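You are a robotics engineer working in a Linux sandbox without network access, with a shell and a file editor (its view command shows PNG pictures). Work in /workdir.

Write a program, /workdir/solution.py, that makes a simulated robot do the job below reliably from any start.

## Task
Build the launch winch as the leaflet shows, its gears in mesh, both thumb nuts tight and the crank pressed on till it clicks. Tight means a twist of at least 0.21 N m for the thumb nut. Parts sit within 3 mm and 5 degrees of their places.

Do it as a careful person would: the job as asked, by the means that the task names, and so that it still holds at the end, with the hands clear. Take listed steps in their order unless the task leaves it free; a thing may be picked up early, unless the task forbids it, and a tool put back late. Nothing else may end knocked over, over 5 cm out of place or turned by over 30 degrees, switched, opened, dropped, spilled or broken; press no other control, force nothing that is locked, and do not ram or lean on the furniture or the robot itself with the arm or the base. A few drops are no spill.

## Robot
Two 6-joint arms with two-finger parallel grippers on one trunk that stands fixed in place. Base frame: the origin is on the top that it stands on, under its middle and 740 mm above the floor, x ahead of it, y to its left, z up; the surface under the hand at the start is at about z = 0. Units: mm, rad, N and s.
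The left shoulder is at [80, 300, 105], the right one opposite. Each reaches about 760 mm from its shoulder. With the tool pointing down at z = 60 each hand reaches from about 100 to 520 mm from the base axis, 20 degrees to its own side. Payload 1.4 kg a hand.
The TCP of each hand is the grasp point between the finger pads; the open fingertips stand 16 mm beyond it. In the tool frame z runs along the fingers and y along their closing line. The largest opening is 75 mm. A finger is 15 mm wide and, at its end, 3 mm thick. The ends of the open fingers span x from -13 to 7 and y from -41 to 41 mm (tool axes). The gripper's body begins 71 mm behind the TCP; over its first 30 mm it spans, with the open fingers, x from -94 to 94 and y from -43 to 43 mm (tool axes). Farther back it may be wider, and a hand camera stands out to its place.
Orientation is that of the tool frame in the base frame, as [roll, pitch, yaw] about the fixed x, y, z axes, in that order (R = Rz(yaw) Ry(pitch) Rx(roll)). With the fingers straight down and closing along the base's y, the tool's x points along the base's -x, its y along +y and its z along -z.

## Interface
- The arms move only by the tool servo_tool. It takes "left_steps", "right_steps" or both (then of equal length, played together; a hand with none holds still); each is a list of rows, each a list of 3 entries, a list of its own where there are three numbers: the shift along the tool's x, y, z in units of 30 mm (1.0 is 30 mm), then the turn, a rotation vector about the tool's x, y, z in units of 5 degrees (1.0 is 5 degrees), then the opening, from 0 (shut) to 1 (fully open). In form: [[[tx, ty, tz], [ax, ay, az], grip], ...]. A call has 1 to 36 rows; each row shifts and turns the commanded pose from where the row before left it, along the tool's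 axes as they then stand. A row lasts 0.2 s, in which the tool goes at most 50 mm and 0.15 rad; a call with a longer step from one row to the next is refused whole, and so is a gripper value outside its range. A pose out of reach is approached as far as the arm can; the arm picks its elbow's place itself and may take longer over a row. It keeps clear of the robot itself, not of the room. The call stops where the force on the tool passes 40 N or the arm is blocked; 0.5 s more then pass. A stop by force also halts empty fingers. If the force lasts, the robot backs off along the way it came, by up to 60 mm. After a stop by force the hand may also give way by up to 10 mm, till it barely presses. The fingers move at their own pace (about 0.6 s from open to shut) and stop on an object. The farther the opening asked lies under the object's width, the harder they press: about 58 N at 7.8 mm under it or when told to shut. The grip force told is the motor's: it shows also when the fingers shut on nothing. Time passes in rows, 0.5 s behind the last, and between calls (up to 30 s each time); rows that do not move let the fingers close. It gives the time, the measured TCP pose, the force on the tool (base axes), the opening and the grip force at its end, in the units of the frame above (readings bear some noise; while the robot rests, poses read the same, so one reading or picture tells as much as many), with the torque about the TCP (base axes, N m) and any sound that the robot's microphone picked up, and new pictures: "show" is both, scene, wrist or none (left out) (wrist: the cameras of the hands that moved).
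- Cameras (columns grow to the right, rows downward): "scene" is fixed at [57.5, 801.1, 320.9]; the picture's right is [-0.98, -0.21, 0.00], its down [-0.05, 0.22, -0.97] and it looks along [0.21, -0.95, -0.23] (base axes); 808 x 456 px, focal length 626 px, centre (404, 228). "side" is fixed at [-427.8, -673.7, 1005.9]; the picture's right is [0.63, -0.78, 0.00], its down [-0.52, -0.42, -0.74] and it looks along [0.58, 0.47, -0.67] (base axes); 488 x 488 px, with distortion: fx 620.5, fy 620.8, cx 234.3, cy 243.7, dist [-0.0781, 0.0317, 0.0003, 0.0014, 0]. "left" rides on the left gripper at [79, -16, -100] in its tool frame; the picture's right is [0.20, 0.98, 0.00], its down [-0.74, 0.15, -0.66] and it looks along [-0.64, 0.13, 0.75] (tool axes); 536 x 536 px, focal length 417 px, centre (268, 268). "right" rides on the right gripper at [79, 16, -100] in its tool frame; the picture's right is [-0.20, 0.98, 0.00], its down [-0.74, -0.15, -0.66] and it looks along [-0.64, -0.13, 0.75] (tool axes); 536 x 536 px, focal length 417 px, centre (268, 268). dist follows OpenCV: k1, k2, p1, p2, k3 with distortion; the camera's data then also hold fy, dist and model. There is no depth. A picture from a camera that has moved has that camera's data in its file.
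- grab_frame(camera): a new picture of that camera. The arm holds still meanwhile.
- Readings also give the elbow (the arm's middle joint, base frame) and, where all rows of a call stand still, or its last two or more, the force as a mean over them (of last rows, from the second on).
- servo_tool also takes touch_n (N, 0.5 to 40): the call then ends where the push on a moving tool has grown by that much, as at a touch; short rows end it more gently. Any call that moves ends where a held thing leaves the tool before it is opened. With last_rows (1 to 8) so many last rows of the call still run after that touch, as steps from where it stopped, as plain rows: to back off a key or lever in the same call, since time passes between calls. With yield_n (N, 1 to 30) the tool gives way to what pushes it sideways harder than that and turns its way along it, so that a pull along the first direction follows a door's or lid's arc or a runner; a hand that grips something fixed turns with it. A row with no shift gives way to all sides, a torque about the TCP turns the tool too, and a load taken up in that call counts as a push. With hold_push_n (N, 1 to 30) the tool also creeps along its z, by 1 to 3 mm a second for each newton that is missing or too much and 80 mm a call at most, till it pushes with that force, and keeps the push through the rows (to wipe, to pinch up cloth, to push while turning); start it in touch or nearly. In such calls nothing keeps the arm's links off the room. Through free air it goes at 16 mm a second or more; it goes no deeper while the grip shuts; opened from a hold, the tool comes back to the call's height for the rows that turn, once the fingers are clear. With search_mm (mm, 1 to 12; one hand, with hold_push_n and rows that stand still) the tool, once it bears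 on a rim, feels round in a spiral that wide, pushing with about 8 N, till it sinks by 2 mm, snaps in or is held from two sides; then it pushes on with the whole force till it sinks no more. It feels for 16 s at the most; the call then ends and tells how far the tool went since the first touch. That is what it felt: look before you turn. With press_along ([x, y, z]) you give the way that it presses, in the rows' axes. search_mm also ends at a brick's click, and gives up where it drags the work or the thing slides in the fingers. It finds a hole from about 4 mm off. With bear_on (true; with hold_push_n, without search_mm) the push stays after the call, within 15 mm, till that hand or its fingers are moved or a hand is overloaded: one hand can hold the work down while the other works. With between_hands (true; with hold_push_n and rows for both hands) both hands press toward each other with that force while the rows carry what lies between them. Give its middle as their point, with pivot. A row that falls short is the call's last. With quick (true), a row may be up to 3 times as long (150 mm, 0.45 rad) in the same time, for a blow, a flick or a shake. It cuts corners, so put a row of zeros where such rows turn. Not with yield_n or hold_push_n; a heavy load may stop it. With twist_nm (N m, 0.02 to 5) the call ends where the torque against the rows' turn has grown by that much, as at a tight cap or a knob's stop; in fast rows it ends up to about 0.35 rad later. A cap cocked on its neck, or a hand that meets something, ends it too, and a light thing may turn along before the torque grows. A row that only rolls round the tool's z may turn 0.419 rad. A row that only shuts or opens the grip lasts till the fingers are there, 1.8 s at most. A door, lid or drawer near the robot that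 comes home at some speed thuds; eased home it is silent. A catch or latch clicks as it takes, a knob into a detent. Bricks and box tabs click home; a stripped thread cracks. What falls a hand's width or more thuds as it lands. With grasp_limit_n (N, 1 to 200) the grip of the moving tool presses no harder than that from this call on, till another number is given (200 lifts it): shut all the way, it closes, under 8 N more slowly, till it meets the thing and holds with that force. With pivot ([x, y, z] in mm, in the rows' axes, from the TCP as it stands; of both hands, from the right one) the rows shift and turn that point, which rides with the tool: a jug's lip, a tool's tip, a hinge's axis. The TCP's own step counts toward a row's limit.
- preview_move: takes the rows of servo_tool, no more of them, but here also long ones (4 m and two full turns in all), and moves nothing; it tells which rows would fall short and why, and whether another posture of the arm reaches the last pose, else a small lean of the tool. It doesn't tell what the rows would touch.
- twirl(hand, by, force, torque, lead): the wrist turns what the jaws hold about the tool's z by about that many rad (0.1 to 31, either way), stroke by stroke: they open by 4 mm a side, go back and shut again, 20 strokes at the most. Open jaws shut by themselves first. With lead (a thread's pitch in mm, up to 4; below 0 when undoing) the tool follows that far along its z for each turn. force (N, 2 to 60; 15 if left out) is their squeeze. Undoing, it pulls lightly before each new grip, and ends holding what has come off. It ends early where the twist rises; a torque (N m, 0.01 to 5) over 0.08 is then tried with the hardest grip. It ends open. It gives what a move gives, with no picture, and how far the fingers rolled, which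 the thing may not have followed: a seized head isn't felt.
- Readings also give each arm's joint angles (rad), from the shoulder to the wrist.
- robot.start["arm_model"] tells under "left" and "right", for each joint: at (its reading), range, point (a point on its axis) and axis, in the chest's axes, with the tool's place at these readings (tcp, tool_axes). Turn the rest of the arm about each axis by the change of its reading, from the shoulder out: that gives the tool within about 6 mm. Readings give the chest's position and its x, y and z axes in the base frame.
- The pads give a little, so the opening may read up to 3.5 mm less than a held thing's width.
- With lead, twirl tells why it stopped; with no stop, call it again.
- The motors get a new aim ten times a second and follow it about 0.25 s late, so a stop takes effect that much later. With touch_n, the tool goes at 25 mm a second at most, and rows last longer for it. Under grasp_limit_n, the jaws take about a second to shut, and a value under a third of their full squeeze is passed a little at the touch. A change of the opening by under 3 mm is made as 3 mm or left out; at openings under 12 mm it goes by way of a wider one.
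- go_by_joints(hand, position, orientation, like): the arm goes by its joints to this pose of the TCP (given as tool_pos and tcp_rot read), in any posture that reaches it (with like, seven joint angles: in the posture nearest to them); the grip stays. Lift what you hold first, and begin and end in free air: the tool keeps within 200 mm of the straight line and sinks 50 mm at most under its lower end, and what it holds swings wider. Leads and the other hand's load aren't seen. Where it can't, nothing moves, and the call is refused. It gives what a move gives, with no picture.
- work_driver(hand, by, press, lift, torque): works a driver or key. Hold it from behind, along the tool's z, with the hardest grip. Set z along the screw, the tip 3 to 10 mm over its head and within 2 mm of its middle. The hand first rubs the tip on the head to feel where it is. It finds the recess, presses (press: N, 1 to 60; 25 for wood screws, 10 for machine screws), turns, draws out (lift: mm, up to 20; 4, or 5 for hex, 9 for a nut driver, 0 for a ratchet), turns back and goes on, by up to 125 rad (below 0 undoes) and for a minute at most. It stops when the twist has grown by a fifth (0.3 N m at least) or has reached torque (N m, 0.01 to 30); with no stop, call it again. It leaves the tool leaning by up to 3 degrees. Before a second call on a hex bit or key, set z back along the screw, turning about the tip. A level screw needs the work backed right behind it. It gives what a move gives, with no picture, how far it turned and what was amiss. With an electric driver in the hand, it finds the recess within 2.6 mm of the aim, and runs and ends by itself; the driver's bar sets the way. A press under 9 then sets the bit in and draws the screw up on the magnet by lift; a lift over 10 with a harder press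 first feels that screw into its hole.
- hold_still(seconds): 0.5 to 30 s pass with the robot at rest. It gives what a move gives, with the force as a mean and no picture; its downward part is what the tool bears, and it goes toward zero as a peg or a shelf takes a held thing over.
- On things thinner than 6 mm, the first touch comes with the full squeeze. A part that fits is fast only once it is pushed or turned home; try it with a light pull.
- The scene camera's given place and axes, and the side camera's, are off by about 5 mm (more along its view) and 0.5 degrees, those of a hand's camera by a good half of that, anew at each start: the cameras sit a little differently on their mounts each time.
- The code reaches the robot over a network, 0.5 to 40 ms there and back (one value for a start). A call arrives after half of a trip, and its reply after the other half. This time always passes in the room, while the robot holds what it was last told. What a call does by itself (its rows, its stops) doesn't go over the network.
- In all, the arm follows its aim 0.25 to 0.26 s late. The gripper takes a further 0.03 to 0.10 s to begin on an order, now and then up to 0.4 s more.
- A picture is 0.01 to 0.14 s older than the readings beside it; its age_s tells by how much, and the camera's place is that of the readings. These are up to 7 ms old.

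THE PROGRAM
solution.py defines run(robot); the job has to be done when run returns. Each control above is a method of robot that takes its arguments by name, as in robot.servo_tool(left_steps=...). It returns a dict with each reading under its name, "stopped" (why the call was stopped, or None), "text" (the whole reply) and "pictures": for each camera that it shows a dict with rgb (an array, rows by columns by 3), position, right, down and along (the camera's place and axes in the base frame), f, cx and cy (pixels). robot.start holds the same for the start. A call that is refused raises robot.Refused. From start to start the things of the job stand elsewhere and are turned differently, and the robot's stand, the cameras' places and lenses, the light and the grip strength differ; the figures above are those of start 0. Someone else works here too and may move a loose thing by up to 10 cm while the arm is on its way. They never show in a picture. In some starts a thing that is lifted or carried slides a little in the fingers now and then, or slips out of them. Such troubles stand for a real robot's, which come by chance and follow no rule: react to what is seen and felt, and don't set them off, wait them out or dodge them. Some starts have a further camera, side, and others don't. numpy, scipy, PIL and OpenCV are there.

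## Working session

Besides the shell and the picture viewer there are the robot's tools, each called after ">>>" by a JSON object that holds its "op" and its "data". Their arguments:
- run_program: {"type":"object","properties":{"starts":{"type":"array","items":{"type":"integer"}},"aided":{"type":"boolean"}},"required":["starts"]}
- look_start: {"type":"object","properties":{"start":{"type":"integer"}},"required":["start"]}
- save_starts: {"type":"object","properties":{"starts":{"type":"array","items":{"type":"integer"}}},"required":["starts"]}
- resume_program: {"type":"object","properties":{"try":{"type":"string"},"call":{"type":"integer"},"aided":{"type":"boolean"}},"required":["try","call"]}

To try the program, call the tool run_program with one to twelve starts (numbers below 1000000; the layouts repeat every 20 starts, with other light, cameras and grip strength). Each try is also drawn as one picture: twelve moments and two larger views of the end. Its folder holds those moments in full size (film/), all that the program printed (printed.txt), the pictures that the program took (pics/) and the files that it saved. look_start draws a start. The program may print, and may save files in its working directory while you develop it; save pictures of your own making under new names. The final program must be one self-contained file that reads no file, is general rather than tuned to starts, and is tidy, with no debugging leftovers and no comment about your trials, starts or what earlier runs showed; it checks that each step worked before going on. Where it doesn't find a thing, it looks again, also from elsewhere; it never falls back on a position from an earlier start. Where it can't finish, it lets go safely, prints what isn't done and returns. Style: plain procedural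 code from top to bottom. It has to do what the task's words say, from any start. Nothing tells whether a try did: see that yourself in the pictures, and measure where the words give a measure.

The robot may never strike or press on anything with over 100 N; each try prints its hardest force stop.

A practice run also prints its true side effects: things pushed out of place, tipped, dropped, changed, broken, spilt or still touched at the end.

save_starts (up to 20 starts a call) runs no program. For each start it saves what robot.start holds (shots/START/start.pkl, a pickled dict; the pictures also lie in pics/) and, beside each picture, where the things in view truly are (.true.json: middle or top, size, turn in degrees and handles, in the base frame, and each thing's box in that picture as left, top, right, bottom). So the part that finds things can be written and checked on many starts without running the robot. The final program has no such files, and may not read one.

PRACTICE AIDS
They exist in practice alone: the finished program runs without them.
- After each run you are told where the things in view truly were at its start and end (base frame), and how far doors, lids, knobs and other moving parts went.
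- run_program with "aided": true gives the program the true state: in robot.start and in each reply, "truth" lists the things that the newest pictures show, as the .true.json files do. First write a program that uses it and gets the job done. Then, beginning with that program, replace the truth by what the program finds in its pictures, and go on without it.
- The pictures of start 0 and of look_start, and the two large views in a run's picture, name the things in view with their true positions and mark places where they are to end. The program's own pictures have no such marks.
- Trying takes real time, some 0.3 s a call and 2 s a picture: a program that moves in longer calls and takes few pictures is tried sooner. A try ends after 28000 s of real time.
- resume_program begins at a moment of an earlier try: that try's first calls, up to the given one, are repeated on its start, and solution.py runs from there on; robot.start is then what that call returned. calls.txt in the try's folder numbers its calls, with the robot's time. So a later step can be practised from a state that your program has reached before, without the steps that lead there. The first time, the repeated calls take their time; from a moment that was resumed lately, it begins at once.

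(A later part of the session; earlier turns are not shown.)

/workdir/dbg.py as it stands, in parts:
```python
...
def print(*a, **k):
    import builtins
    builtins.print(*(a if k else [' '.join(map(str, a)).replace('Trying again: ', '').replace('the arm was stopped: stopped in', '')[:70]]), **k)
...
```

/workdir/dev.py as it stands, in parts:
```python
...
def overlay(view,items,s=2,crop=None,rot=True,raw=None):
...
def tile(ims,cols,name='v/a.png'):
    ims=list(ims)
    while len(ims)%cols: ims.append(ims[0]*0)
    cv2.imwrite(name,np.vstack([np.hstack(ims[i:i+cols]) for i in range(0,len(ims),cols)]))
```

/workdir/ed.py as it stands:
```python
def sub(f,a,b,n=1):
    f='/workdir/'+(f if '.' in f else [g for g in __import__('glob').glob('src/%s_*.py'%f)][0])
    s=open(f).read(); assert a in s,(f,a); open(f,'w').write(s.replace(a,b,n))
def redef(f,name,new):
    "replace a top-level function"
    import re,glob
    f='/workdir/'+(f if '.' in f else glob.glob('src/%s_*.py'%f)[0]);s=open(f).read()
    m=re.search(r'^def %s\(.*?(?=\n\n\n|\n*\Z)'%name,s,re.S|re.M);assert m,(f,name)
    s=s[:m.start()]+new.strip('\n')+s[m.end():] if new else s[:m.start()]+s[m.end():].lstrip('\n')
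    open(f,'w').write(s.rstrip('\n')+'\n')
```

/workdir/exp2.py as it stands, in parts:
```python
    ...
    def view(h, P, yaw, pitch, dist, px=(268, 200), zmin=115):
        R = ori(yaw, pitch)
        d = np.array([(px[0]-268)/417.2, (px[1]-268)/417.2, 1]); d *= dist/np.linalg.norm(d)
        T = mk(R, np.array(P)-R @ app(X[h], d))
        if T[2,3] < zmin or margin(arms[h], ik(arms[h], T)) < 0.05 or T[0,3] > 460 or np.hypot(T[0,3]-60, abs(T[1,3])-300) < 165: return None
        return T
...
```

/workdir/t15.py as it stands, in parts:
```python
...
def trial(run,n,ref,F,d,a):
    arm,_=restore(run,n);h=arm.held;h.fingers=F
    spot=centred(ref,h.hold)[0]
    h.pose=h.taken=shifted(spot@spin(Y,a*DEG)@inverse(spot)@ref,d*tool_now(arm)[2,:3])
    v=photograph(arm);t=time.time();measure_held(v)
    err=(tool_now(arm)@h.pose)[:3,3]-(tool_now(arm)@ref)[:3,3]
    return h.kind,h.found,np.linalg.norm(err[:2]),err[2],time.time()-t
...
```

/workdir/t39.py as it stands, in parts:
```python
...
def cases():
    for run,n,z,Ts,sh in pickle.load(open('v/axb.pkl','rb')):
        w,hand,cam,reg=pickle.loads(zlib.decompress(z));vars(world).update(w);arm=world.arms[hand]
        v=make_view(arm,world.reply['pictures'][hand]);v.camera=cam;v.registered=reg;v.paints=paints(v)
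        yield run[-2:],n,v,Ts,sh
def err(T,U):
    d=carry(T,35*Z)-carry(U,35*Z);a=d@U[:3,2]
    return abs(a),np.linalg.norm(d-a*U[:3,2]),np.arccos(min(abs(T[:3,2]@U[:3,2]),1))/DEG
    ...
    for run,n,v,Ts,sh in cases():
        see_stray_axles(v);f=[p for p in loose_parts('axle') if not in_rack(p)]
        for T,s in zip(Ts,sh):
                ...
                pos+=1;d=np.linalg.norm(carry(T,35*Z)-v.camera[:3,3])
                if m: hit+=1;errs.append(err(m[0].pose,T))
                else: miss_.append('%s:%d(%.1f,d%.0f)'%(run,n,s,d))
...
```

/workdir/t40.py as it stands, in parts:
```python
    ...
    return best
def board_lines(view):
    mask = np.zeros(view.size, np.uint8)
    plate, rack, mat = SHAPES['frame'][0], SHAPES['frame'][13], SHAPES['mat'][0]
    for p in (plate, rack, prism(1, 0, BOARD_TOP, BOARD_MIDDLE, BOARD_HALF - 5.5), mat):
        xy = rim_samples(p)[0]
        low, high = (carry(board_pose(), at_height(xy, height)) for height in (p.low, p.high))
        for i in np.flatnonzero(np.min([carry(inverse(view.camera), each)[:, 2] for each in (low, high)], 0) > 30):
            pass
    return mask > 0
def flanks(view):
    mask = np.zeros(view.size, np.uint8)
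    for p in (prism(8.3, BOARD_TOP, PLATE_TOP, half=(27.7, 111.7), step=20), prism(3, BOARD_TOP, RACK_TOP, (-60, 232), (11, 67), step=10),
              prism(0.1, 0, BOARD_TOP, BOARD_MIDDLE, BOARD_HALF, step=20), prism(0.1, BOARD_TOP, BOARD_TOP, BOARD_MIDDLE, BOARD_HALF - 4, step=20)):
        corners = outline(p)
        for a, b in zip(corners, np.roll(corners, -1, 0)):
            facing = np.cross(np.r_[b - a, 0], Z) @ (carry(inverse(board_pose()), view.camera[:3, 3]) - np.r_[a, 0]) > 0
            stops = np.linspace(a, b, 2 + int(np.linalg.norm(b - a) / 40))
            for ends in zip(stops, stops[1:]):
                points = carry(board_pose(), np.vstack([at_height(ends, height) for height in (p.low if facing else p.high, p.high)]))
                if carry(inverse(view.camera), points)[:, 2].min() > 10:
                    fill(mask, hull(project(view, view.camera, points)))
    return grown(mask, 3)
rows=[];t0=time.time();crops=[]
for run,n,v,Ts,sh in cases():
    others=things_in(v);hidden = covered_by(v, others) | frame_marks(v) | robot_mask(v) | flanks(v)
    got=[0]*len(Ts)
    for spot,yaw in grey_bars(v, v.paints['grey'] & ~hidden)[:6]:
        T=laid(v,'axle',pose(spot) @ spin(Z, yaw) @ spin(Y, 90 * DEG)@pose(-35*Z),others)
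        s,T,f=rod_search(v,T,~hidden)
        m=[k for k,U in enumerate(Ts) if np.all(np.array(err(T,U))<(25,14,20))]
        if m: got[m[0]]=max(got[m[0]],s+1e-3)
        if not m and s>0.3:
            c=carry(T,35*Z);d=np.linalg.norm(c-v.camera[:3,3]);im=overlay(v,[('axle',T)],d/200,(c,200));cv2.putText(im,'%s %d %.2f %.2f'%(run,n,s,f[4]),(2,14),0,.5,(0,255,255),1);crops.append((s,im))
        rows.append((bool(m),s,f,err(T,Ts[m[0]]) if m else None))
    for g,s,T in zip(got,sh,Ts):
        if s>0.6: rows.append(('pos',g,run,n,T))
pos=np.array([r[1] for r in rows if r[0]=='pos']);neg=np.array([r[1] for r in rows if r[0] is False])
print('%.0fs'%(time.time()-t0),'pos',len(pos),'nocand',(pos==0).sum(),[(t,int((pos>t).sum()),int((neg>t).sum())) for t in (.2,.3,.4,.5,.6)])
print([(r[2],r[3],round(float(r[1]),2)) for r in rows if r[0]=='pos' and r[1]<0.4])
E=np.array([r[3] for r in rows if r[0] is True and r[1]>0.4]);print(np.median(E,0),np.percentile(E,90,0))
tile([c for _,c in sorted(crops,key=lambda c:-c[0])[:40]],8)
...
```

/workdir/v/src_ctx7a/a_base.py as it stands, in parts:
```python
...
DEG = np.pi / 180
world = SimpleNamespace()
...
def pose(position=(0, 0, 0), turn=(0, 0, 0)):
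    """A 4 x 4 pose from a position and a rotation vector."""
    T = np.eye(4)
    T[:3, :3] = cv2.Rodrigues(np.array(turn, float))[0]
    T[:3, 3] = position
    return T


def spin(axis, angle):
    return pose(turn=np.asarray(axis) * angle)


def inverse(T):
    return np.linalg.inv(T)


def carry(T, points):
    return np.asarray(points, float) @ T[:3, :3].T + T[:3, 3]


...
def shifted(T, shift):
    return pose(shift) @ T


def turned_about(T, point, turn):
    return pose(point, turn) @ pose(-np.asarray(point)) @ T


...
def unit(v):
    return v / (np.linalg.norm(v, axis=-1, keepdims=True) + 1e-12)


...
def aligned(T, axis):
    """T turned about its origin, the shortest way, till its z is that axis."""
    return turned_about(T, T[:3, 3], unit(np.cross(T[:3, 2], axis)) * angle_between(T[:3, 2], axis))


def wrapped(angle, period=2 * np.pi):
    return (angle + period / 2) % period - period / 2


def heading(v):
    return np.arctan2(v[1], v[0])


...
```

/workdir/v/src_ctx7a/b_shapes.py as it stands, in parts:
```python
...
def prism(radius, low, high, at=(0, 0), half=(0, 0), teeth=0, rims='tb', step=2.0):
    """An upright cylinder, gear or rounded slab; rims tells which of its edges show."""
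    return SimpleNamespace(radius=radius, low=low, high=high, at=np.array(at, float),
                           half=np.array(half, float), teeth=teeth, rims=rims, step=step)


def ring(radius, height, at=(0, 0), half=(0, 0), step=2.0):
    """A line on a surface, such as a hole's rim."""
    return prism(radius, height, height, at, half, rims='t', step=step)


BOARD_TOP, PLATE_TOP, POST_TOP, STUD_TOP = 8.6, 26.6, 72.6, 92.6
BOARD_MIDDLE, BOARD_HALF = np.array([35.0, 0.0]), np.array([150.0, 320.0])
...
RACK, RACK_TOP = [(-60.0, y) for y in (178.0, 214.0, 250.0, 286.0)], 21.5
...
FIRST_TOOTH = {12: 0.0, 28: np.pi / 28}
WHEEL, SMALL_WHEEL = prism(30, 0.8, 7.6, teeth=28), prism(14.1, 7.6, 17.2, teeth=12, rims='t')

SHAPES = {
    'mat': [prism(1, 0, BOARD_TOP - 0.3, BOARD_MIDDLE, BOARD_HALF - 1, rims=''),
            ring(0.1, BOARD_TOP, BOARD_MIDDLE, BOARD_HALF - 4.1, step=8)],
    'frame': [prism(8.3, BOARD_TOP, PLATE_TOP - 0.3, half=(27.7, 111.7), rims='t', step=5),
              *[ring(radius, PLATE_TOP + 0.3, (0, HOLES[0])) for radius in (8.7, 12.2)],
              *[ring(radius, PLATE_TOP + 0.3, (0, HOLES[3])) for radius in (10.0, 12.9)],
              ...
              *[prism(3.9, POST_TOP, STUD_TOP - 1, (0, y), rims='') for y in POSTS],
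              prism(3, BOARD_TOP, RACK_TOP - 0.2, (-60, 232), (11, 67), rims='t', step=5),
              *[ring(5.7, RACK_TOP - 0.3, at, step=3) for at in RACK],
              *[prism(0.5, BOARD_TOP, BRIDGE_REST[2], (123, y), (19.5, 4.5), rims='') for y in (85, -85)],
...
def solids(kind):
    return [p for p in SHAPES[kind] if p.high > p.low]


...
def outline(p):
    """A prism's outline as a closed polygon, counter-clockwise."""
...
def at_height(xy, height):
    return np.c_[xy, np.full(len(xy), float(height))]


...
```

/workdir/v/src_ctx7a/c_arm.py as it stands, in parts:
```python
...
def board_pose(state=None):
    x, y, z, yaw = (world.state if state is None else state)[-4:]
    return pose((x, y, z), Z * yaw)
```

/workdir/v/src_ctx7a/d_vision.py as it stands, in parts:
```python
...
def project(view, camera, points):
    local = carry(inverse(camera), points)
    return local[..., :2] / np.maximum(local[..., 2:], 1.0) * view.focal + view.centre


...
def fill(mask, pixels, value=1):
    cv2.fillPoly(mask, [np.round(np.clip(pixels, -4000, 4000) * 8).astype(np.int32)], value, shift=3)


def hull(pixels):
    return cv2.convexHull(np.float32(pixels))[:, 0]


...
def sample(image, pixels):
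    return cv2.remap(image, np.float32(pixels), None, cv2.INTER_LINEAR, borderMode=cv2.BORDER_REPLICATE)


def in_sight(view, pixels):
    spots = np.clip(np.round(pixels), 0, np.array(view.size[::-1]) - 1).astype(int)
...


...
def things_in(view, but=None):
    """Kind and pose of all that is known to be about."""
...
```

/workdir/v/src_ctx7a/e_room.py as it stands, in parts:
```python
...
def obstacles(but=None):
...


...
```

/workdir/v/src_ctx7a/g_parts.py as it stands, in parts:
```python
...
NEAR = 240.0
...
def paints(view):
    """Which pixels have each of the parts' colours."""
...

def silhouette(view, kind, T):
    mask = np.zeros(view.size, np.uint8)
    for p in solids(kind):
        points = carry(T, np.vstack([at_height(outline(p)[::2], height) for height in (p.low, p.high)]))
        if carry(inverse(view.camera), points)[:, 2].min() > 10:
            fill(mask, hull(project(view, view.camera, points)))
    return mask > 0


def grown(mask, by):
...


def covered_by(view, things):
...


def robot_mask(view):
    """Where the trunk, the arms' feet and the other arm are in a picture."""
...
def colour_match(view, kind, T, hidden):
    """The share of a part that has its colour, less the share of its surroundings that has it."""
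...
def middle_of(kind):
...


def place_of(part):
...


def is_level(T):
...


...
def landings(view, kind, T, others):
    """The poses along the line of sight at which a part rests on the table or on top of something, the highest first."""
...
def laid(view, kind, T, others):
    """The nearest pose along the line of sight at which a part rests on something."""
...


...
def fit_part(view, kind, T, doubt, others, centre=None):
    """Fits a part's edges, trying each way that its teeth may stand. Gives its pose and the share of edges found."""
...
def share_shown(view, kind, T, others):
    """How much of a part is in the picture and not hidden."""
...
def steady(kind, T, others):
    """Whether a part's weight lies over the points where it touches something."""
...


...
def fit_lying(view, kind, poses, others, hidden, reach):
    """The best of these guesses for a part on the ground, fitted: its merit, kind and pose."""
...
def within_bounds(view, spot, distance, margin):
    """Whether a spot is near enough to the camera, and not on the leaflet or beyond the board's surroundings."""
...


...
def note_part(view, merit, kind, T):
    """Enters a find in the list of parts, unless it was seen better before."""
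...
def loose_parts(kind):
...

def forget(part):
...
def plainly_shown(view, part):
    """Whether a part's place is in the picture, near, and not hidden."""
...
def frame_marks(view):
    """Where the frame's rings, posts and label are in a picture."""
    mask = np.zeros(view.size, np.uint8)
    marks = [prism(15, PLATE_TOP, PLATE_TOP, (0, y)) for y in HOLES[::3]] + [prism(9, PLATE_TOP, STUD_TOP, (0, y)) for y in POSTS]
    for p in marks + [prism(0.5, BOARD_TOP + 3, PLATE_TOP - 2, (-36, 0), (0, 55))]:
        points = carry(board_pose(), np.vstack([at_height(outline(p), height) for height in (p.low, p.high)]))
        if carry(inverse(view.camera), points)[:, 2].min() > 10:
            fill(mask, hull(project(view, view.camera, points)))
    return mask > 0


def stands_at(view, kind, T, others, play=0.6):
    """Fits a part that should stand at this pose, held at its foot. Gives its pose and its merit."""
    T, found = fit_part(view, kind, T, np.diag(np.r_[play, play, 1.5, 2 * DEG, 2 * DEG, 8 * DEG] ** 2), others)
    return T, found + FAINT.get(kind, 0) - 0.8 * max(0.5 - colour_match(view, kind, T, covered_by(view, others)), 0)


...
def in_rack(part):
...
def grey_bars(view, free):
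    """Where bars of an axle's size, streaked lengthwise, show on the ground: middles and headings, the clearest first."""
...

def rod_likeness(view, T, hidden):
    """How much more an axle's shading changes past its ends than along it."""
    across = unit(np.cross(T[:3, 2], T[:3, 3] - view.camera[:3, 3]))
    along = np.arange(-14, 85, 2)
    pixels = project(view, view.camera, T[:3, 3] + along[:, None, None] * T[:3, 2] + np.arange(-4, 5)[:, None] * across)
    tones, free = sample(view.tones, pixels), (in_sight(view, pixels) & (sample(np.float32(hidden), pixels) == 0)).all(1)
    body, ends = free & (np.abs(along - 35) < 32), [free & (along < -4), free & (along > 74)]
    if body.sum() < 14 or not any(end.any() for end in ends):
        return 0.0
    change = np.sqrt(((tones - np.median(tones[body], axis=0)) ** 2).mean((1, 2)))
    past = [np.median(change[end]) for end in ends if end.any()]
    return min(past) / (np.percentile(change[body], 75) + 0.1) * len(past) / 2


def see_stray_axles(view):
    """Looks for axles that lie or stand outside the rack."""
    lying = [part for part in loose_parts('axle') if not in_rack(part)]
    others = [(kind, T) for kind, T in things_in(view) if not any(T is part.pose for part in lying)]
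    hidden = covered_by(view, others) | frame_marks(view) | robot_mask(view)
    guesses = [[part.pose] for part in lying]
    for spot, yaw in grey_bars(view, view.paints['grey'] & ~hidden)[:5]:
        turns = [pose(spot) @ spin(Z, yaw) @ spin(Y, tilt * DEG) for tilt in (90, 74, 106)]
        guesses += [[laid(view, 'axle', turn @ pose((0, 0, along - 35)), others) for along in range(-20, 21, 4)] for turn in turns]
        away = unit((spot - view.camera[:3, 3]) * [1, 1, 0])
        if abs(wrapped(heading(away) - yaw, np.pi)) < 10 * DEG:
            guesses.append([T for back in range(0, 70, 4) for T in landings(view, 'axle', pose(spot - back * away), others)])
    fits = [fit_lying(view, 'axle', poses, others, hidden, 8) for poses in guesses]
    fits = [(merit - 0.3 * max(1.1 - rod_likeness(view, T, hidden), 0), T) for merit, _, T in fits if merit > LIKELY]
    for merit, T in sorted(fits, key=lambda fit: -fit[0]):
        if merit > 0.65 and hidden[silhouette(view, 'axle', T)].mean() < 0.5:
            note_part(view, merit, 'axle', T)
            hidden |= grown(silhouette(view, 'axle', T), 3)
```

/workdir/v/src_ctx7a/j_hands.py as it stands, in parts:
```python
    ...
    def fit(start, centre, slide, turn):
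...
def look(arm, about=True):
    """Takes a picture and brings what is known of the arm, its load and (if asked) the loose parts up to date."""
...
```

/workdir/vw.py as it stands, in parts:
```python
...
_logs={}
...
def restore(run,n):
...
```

View /workdir/v/a.png

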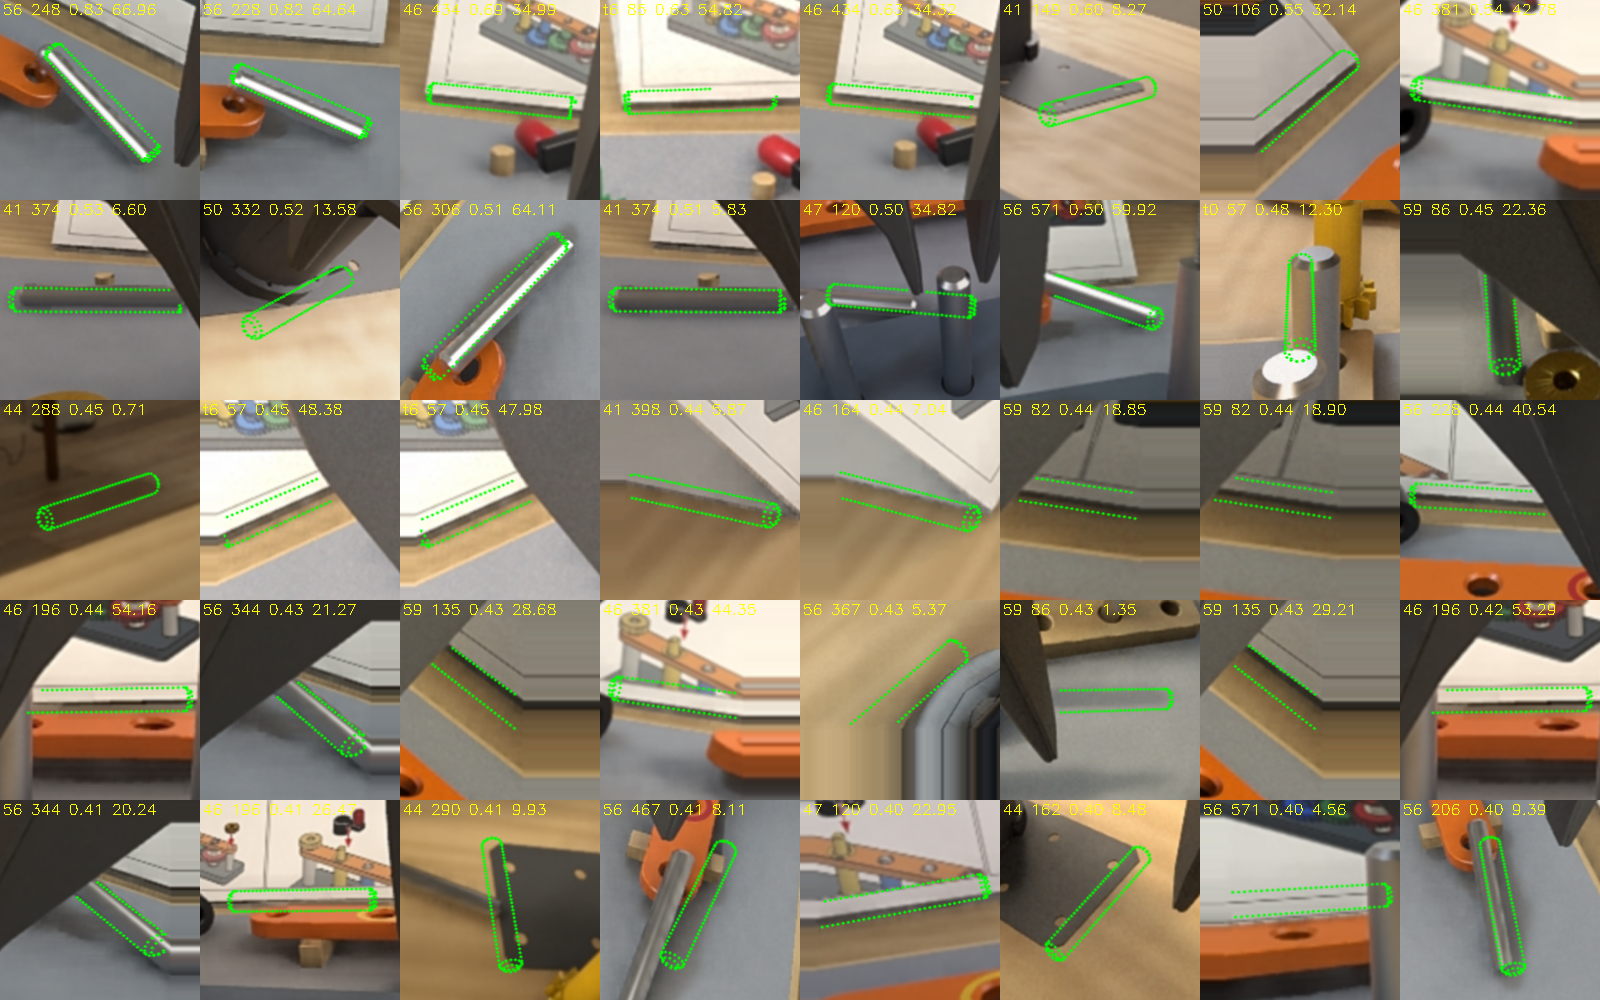

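```bash
cd /workdir; export OMP_NUM_THREADS=1; cat > t41.py <<'E'
from vw import *
import vw,re
def detail(v,part):
    others=things_in(v,but=part);T,found=fit_part(v,part.kind,part.pose,np.diag(np.r_[.6,.6,1.5,2*DEG,2*DEG,8*DEG]**2),others)
    return found,colour_match(v,part.kind,T,covered_by(v,others)),T[2,3]-part.pose[2,3]
ims=[]
for d in sorted(glob.glob('runs/01[789]_*')):
    run=d[5:];tr=open(d+'/trace.txt').read()
    hits=[(int(m.group(1)),m.group(2),m.group(3),float(m.group(4))) for m in re.finditer(r'#(\d+) check ([a-z ]+) (True|False) ([\d.]+)',tr)]
    hits=[h for h in hits if h[2]=='False' or h[3]<0.7]
    if not hits or not(os.path.exists(d+'/log.z') or os.path.exists(d+'/log.pkl')): continue
    for n,kind,ok,m in hits[:4]:
        arm,e=restore(run,n);v=look(arm,False);part=[p for p in world.parts if p.kind==kind and p.fixed][-1]
        print(run,n,kind,ok,v.registered,np.array(detail(v,part)),'d%.0f'%np.linalg.norm(place_of(part)-v.camera[:3,3]),'shown %.2f'%share_shown(v,kind,part.pose,things_in(v,but=part)))
        if ok=='False' and v.registered:
            for items in ([],[(kind,part.pose)]): ims.append(overlay(v,items,3,(place_of(part),260)))
    vw._logs.clear()
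tile(ims,6)
E
python3 t41.py
```

```text
017_start22 495 nut True True [0.63 0.87 0.23] d137 shown 1.00
017_start22 536 nut True True [0.66 0.88 1.04] d136 shown 0.98
017_start22 617 nut True True [0.62 0.7  0.49] d136 shown 1.00
017_start22 637 nut True True [0.67 0.66 0.7 ] d136 shown 1.00
017_start33 440 nut True True [ 0.65  0.81 -1.07] d139 shown 1.00
017_start33 459 nut True True [ 0.65  0.83 -0.84] d140 shown 1.00
017_start33 500 nut True True [ 0.63  0.84 -0.44] d139 shown 0.98
017_start33 624 nut False True [ 0.7   0.   -0.18] d139 shown 1.00
017_start39 449 nut True True [0.68 0.78 0.15] d139 shown 1.00
017_start39 469 nut True True [0.58 0.8  0.27] d138 shown 1.00
017_start39 491 nut True True [0.65 0.81 1.01] d137 shown 0.98
017_start39 511 nut True True [0.63 0.83 0.43] d136 shown 0.98
018_start21 234 tall spacer True True [0.94 0.19 0.25] d166 shown 0.50
018_start21 384 nut True True [ 0.71  0.77 -0.17] d140 shown 1.00
018_start21 402 nut True True [0.68 0.78 0.1 ] d138 shown 1.00
018_start21 423 nut True True [0.66 0.84 0.74] d138 shown 0.98
018_start27 476 nut True True [0.77 0.75 1.72] d136 shown 1.00
018_start27 518 nut True True [0.87 0.77 2.26] d137 shown 0.95
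018_start27 539 nut True True [0.77 0.79 2.2 ] d136 shown 0.93
018_start31 237 tall spacer True True [ 0.93  0.15 -0.03] d164 shown 0.47
018_start31 557 nut True True [0.66 0.84 0.62] d140 shown 0.93
018_start31 601 nut True True [ 0.58  0.86 -0.41] d135 shown 1.00
018_start31 664 nut True True [0.66 0.84 0.01] d137 shown 0.95
018_start35 425 nut True True [ 0.74  0.84 -0.02] d143 shown 1.00
019_start50 422 axle False True [0.34 1.   0.09] d182 shown 0.57
019_start51 231 tall spacer False True [0.77 0.02 0.52] d158 shown 0.80
019_start51 233 tall spacer False False [ 0.13  0.   -0.26] d223 shown 0.80
019_start51 235 tall spacer False False [0.02 0.   0.24] d190 shown 0.60
019_start51 237 tall spacer False False [ 0.04  0.   -0.08] d188 shown 0.60
```

View /workdir/v/a.png

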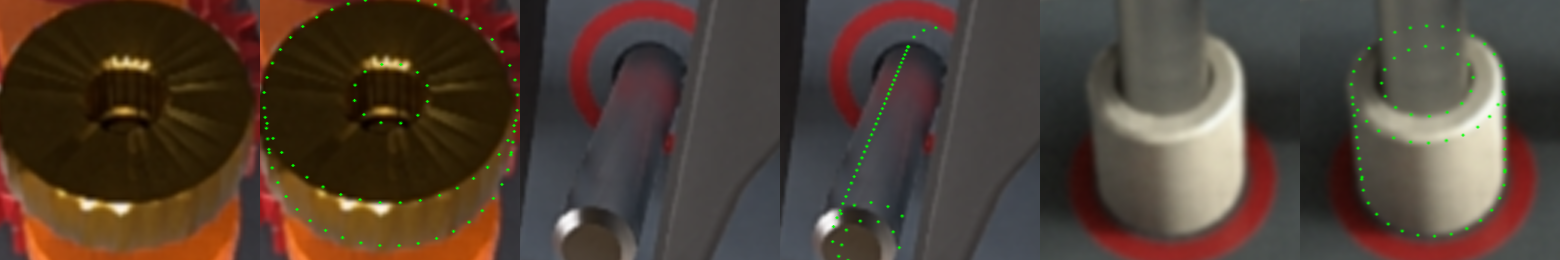

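```bash
cd /workdir; export OMP_NUM_THREADS=1; cp -r src v/src_ctx8a; cat > e1.py <<'E'
from ed import *
# ---- stray axles
redef('g','rod_likeness','''
def board_lines(view):
    """Where the sides of the frame's plate, of the rack and of the board are in a picture."""
    mask, eye = np.zeros(view.size, np.uint8), carry(inverse(board_pose()), view.camera[:3, 3])
    for p in (PLATE, RACK_BAR, BOARD, BORDER):
        corners = outline(p)
        for a, b in zip(corners, np.roll(corners, -1, 0)):
            facing = np.cross(np.r_[b - a, 0], Z)[:2] @ (eye[:2] - a) > 0
            stops = np.linspace(a, b, 2 + int(np.linalg.norm(b - a) / 40))
            for ends in zip(stops, stops[1:]):
                paint_hull(mask, view, board_pose(), ends, p.low if facing else p.high, p.high)
    return grown(mask, 3)


def rod_scores(view, middle, axis, across, hidden):
    """For shifts along and across an axle, how much its length is streaked alike, and what is beside and past it not."""
    pixels = project(view, view.camera, middle + np.arange(-80, 81, 2)[:, None, None] * axis + np.arange(-21, 22)[:, None] * across)
    shown = np.float32(cv2.erode(np.uint8(in_sight(view, pixels) & (sample(np.float32(hidden), pixels) < 0.5)), np.ones((1, 3))))
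    slopes = np.gradient(sample(view.tones, pixels), axis=1) * shown[..., None]

    def stretch(values, first, last):
        return values[np.arange(25, 56) + np.arange(first, last + 1)[:, None]].mean(0)

    def band(values, width=13):
        return cv2.blur(np.float32(values), (width, 1))[:, 13:-13] * width + 1e-6

    def likeness(first, last, if_hidden):
        like = (stretch(slopes, first, last) * body).sum(2) + if_hidden * power * (1 - stretch(shown, first, last))
        return np.clip(np.abs(band(like)) / band(power), 0, 1)

    share = stretch(shown, -15, 15) + 1e-3
    body = stretch(slopes, -15, 15) / share[..., None]
    power = (body ** 2).sum(2)
    ends = likeness(-16, -12, 0.7) - likeness(-24, -19, 0.3), likeness(12, 16, 0.7) - likeness(19, 24, 0.3)
    alike = band(power) / band(stretch(slopes ** 2, -15, 15).sum(2) / share)
    alone = band(power) / (band(power, 27) + 0.6)
    ridge = 1 - np.linalg.norm(band(body), axis=2) / band(np.sqrt(power))
    grey = band(stretch(sample(np.float32(view.paints['grey']), pixels), -15, 15), 7) / 7
    return (np.maximum(0.75 * np.min(ends, 0) + 0.25 * np.max(ends, 0), 0) * alike * alone
            * np.clip([ridge / 0.7, grey / 0.6, band(share) / 8, band(share) / 8], 0, 1).prod(0))


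def likeliest_rod(view, T, hidden):
    """The best score for an axle near this pose, and its pose then."""
    middle, trials = carry(T, middle_of('axle')), []
    for swing in np.arange(-8, 9, 2) * DEG:
        at = turned_about(T, middle, swing * Z)
        across = unit(np.cross(at[:3, 2], middle - view.camera[:3, 3]))
        scores = rod_scores(view, middle, at[:3, 2], across, hidden)
        i, j = np.unravel_index(scores.argmax(), scores.shape)
        trials.append((scores.max(), shifted(at, (2 * i - 30) * at[:3, 2] + (j - 8) * across)))
    return max(trials, key=lambda trial: trial[0])


def tilted_rods(view, T, others):
    """Poses in which an axle looks much as in this one, but leans on something."""
    ends, eye, poses = carry(T, [0 * Z, 70 * Z]), view.camera[:3, 3], []
    for tilt in (-24, -14, 14, 24):
        foot, head = eye + (ends - eye) * (1 + np.array([[1], [-1]]) * 35 * np.sin(tilt * DEG) / (eye[2] - ends[:, 2:]))
        at = aligned(shifted(T, (foot + head) / 2 - 35 * unit(head - foot) - ends[0]), unit(head - foot))
        poses += [rest for rest in landings(view, 'axle', at, others) if steady('axle', rest, others)]
    return poses
''')
redef('g','see_stray_axles','''
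def see_stray_axles(view):
    """Looks for axles that lie or stand outside the rack."""
    strays = [part for part in loose_parts('axle') if not in_rack(part)]
    others = [(kind, T) for kind, T in things_in(view) if not any(T is part.pose for part in strays)]
    hidden = covered_by(view, others) | frame_marks(view) | robot_mask(view) | board_lines(view)
    guesses = [(0.15, part.pose) for part in strays]
    for spot, yaw in grey_bars(view, view.paints['grey'] & ~hidden)[:6]:
        guesses.append((0, laid(view, 'axle', pose(spot) @ spin(Z, yaw) @ pose(-35 * X, 90 * DEG * Y), others)))
        if abs(wrapped(heading(spot - view.camera[:3, 3]) - yaw, np.pi)) < 10 * DEG:
            guesses += [(-0.1, T) for T in landings(view, 'axle', pose(spot - 35 * Z), others)]
    finds = [(bonus, *likeliest_rod(view, T, hidden)) for bonus, T in guesses]
    for bonus, score, T in sorted(finds, key=lambda find: -find[1] - min(find[0], 0)):
        shape, T = silhouette(view, 'axle', T), laid(view, 'axle', T, others)
        if score + bonus > 0.33 and within_bounds(view, carry(T, middle_of('axle')), 400, 18) and hidden[shape].mean() < 0.55:
            near = np.linalg.norm(T[:3, 3] - view.camera[:3, 3]) < NEAR + 35
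            rests = [T] + (tilted_rods(view, T, others) if near and not is_level(T) else [])
            merit, _, fitted = max((fit_lying(view, 'axle', [rest], others, hidden, 6) for rest in rests), key=lambda fit: fit[0])
            note_part(view, 0.4 + 0.6 * score, 'axle', fitted if merit > 0.55 else T)
            hidden |= grown(shape, 4)
    for part in strays:
        if part.view != view.number and plainly_shown(view, part) and np.linalg.norm(place_of(part) - view.camera[:3, 3]) < part.distance + 30:
            forget(part)
''')
redef('g','silhouette','''
def paint_hull(mask, view, T, corners, low, high):
    """Paints an upright prism with these corners into a mask, if it is in front of the camera."""
    points = carry(T, np.vstack([at_height(corners, low), at_height(corners, high)]))
    if carry(inverse(view.camera), points)[:, 2].min() > 10:
        fill(mask, hull(project(view, view.camera, points)))


def silhouette(view, kind, T):
    mask = np.zeros(view.size, np.uint8)
    for p in solids(kind):
        paint_hull(mask, view, T, outline(p)[::2], p.low, p.high)
    return mask > 0
''')
sub('g','''        points = carry(board_pose(), np.vstack([at_height(outline(p), height) for height in (p.low, p.high)]))
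        if carry(inverse(view.camera), points)[:, 2].min() > 10:
            fill(mask, hull(project(view, view.camera, points)))
''','''        paint_hull(mask, view, board_pose(), outline(p), p.low, p.high)
''')
sub('g',"- 0.8 * max(0.5 - colour_match(view, kind, T, covered_by(view, others)), 0)","- 0.25 * np.clip(0.5 - colour_match(view, kind, T, covered_by(view, others)), 0, 0.5)")
sub('b','''    'mat': [prism(1, 0, BOARD_TOP - 0.3, BOARD_MIDDLE, BOARD_HALF - 1, rims=''),
            ring(0.1, BOARD_TOP, BOARD_MIDDLE, BOARD_HALF - 4.1, step=8)],
    'frame': [prism(8.3, BOARD_TOP, PLATE_TOP - 0.3, half=(27.7, 111.7), rims='t', step=5),
''','''    'mat': [BOARD, BORDER],
    'frame': [PLATE,
''')
sub('b',"prism(3, BOARD_TOP, RACK_TOP - 0.2, (-60, 232), (11, 67), rims='t', step=5),\n","RACK_BAR,\n")
sub('b','''rims='t')

SHAPES''','''rims='t')
BOARD = prism(1, 0, BOARD_TOP - 0.3, BOARD_MIDDLE, BOARD_HALF - 1, rims='')
BORDER = ring(0.1, BOARD_TOP, BOARD_MIDDLE, BOARD_HALF - 4.1, step=8)
PLATE = prism(8.3, BOARD_TOP, PLATE_TOP - 0.3, half=(27.7, 111.7), rims='t', step=5)
RACK_BAR = prism(3, BOARD_TOP, RACK_TOP - 0.2, (-60, 232), (11, 67), rims='t', step=5)

SHAPES''')
E
python3 e1.py; sed -i "s/rests = \[T\] + (tilted/ways = [T] + (tilted/; s/for rest in rests), key/for rest in ways), key/" src/g_parts.py
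python3 - <<'E'
s=open('/workdir/t39.py').read()
s=s.replace("errs.append(err(m[0].pose,T))","errs.append(err(m[0].pose,T)+(d,abs(m[0].pose[2,2]-T[2,2]*np.sign(m[0].pose[:3,2]@T[:3,2]))/DEG,abs(T[2,2])>.1))")
s+="""    E=np.array(errs);print('near',np.percentile(E[(E[:,3]<240)&(E[:,5]==0)],(50,75,90,100),0));print('tilted',E[E[:,5]>0])
"""
open('/workdir/t39.py','w').write(s)
E
time python3 t39.py
```

```text
hit 96 of 121 ghosts 20 67s err50 [  0.95   1.71   0.84 259.24   0.13   0.  ] err90 [  5.61   7.01   2.91 336.76   2.09   0.  ]
miss 41:197(1.0,d249) 41:310(0.9,d371) 41:463(0.7,d297) 41:134(0.7,d198) 41:187(0.8,d314) 41:592(1.0,d301) 41:480(0.8,d276) 44:472(1.0,d166) 44:185(1.0,d188) 47:134(0.6,d187) 47:138(1.0,d221) 56:400(1.0,d378) 56:306(1.0,d243) 56:571(1.0,d336) 56:248(1.0,d303) 56:228(1.0,d304) 56:184(1.0,d204) 56:279(0.7,d377) 56:344(1.0,d304) 56:467(1.0,d256) 56:587(1.0,d176) 56:206(1.0,d262) 56:584(0.9,d328) 59:135(0.9,d187) 59:131(0.7,d306)
ghost 41:398(0.63) 44:162(0.61) 44:290(0.62) 46:203(0.60) 46:196(0.62) 46:164(0.63) 50:332(0.68) 56:400(0.61) 56:367(0.63) 56:306(0.70) 56:571(0.70) 56:248(0.89) 56:228(0.89) 56:184(0.61) 56:344(0.65) 56:467(0.63) 56:206(0.63) 56:584(0.62) 59:86(0.66) t0:57(0.67)
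near [[  2.73   2.28   1.1  188.25   0.     0.  ]
 [  4.63   4.39   1.49 192.42   0.56   0.  ]
 [  7.8    9.33   3.07 202.93   2.99   0.  ]
 [ 10.9   10.87   4.66 238.41   4.19   0.  ]]
tilted []
real	1m7.640s
user	1m11.951s
sys	0m1.457s
```

```bash
cd /workdir; export OMP_NUM_THREADS=1; cat > t42.py <<'E'
from t39 import *
want=sys.argv[1].split(',');ims=[]
for run,n,v,Ts,sh in cases():
    if '%s:%d'%(run,n) not in want: continue
    see_stray_axles(v);f=[p for p in loose_parts('axle') if not in_rack(p)];T=Ts[int(np.argmax(sh))]
    print(run,n,v.registered,'true',carry(T,35*Z),T[:3,2],[(round(float(p.merit),2),place_of(p),p.pose[:3,2]) for p in f])
    im=overlay(v,[('axle',p.pose) for p in f]+obstacles()[:0],1.5,(carry(T,35*Z),380));cv2.putText(im,'%s %d'%(run,n),(2,14),0,.5,(0,255,255),1);ims.append(im)
tile(ims,4)
E
python3 t42.py 56:184,56:587,56:248,44:472,44:185,47:138,59:135,41:197
```

```text
41 197 True true [241.61   0.03  13.98] [0.23 0.97 0.  ] []
44 472 False true [ 62.76 165.16   4.22] [0.33 0.94 0.  ] []
44 185 False true [ 63.53 166.06   4.15] [0.33 0.94 0.  ] []
47 138 True true [ 349.62 -238.36   13.49] [-0.32 -0.95  0.  ] []
56 248 True true [ 410.35 -140.61   25.58] [ 0.91 -0.2   0.36] [(0.89, array([ 428.06, -146.26,   13.72]), array([0.47, 0.88, 0.  ]))]
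56 184 True true [ 410.55 -139.67   25.51] [ 0.91 -0.2   0.36] [(0.61, array([ 419.16, -141.51,   13.64]), array([0.17, 0.98, 0.  ]))]
56 587 True true [ 409.15 -139.9    25.61] [ 0.91 -0.2   0.36] []
59 135 True true [ 246.49 -123.6    31.88] [-0.04 -1.    0.  ] []
```

View /workdir/v/a.png

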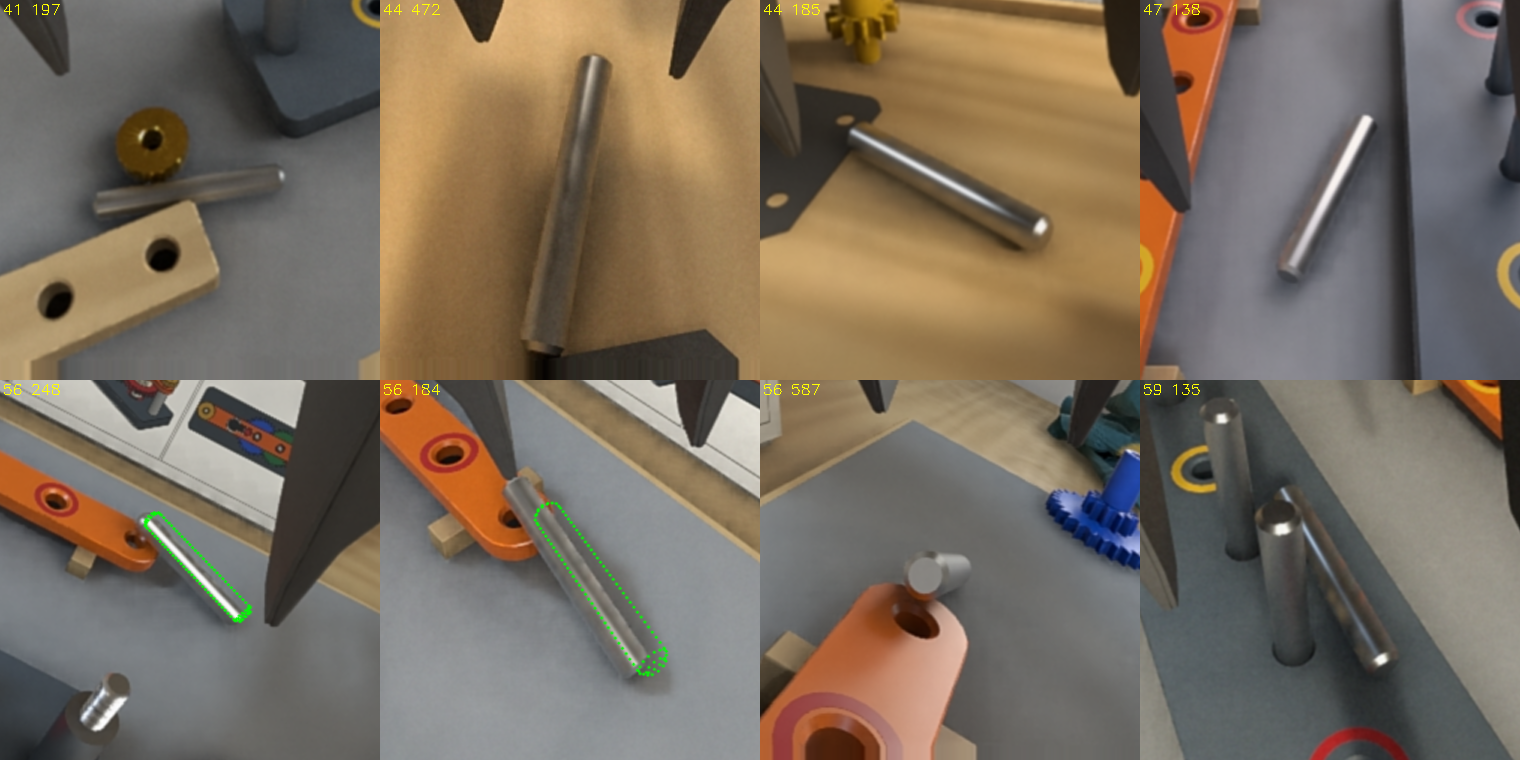

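```bash
cd /workdir; export OMP_NUM_THREADS=1; cat > t43.py <<'E'
from t39 import *
import inspect as I
want=sys.argv[1].split(',');ims=[]
src=open('src/g_parts.py').read();src=src[src.index('def rod_scores'):src.index('def likeliest_rod')].replace('    return (np.maximum(0.75','    world.dbg=np.array([*ends,alike,alone,ridge,grey,band(share)/13,band(power)])\n    return (np.maximum(0.75')
import t39;exec(src,vars(__import__('dev')))
for run,n,v,Ts,sh in cases():
    if '%s:%d'%(run,n) not in want: continue
    others=things_in(v);hidden = covered_by(v, others) | frame_marks(v) | robot_mask(v)|board_lines(v);T=Ts[int(np.argmax(sh))]
    print(run,n,[(np.round(s-carry(T,35*Z))[:2],round(y/DEG)) for s,y in grey_bars(v, v.paints['grey'] & ~hidden)[:8]],round(heading(T[:3,2])/DEG)%180)
    s,U=likeliest_rod(v,T,hidden);m=carry(U,35*Z);__import__('dev').rod_scores(v,m,U[:3,2],unit(np.cross(U[:3,2],m-v.camera[:3,3])),hidden);print('   %.2f'%s,world.dbg[:,15,8],np.array(err(U,T)))
    im=overlay(v,[('axle',U)],1,rot=False);im[hidden]//=2;im[v.paints['grey']&~hidden,0]=255;ims.append(cv2.resize(im,(400,400)))
tile(ims,4)
E
python3 t43.py 44:472,44:185,47:138,59:135,41:197,41:187,41:592,41:463
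```

```text
41 197 [(array([ 141., -120.]), 90), (array([-1., 83.]), 90), (array([139., -95.]), 102), (array([-2.,  6.]), 72), (array([ 5., 41.]), 150), (array([141., -43.]), 66), (array([-78., -92.]), 90), (array([ 47., -33.]), 168)] 77
   0.27 [0.39 0.91 0.61 0.86 0.87 0.98 0.74 7.14] [6. 1. 0.]
41 463 [(array([27.,  6.]), 96), (array([178., -35.]), 84), (array([ 45., 105.]), 174), (array([219.,  20.]), 90), (array([  7., 147.]), 84), (array([ 30., -30.]), 90), (array([29., 43.]), 84)] 83
   0.26 [ 0.57  0.4   0.95  0.91  0.79  0.55  0.54 38.42] [6. 1. 0.]
41 187 [(array([-10., -31.]), 78), (array([-3., -5.]), 66), (array([ 40., -33.]), 168), (array([ 9., 39.]), 150), (array([46., -5.]), 126)] 77
   0.48 [0.71 0.95 0.86 0.79 0.85 0.96 0.56 5.36] [2. 1. 0.]
41 592 [(array([27., 11.]), 102), (array([ 11., -26.]), 96), (array([ 3., 24.]), 96), (array([29., 45.]), 84), (array([  9., 155.]), 84), (array([ 47., 108.]), 174), (array([222.,  29.]), 96), (array([178.,  25.]), 84)] 83
   0.55 [ 0.59  0.77  0.95  0.91  0.74  0.98  1.   44.1 ] [4. 1. 0.]
44 472 [(array([0., 5.]), 72)] 71
   0.26 [0.98 0.83 0.41 0.83 0.84 0.88 1.   6.66] [4.13 1.78 4.  ]
44 185 [(array([-10.,   9.]), 60)] 71
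   0.54 [ 0.66  0.51  0.94  0.94  0.96  0.92  1.   64.01] [16.  2.  0.]
47 138 [(array([-22.,  27.]), 84), (array([-21.,  75.]), 90), (array([-20., -72.]), 90), (array([80., 59.]), 90), (array([79., 30.]), 90), (array([ -18., -111.]), 78), (array([-2.,  5.]), 72), (array([ -49., -111.]), 84)] 71
   0.74 [ 0.75  0.95  0.96  0.97  0.94  1.    1.   76.83] [6. 3. 0.]
59 135 [(array([ 84., -34.]), 90), (array([177.,  -1.]), 84), (array([179.,  24.]), 84), (array([82., 59.]), 96), (array([ 87., 106.]), 66), (array([-103.,  -24.]), 78), (array([3., 8.]), 90), (array([ -3., -56.]), 72)] 88
   0.65 [ 0.78  0.99  0.82  0.9   0.76  1.    0.78 17.51] [2. 1. 0.]
```

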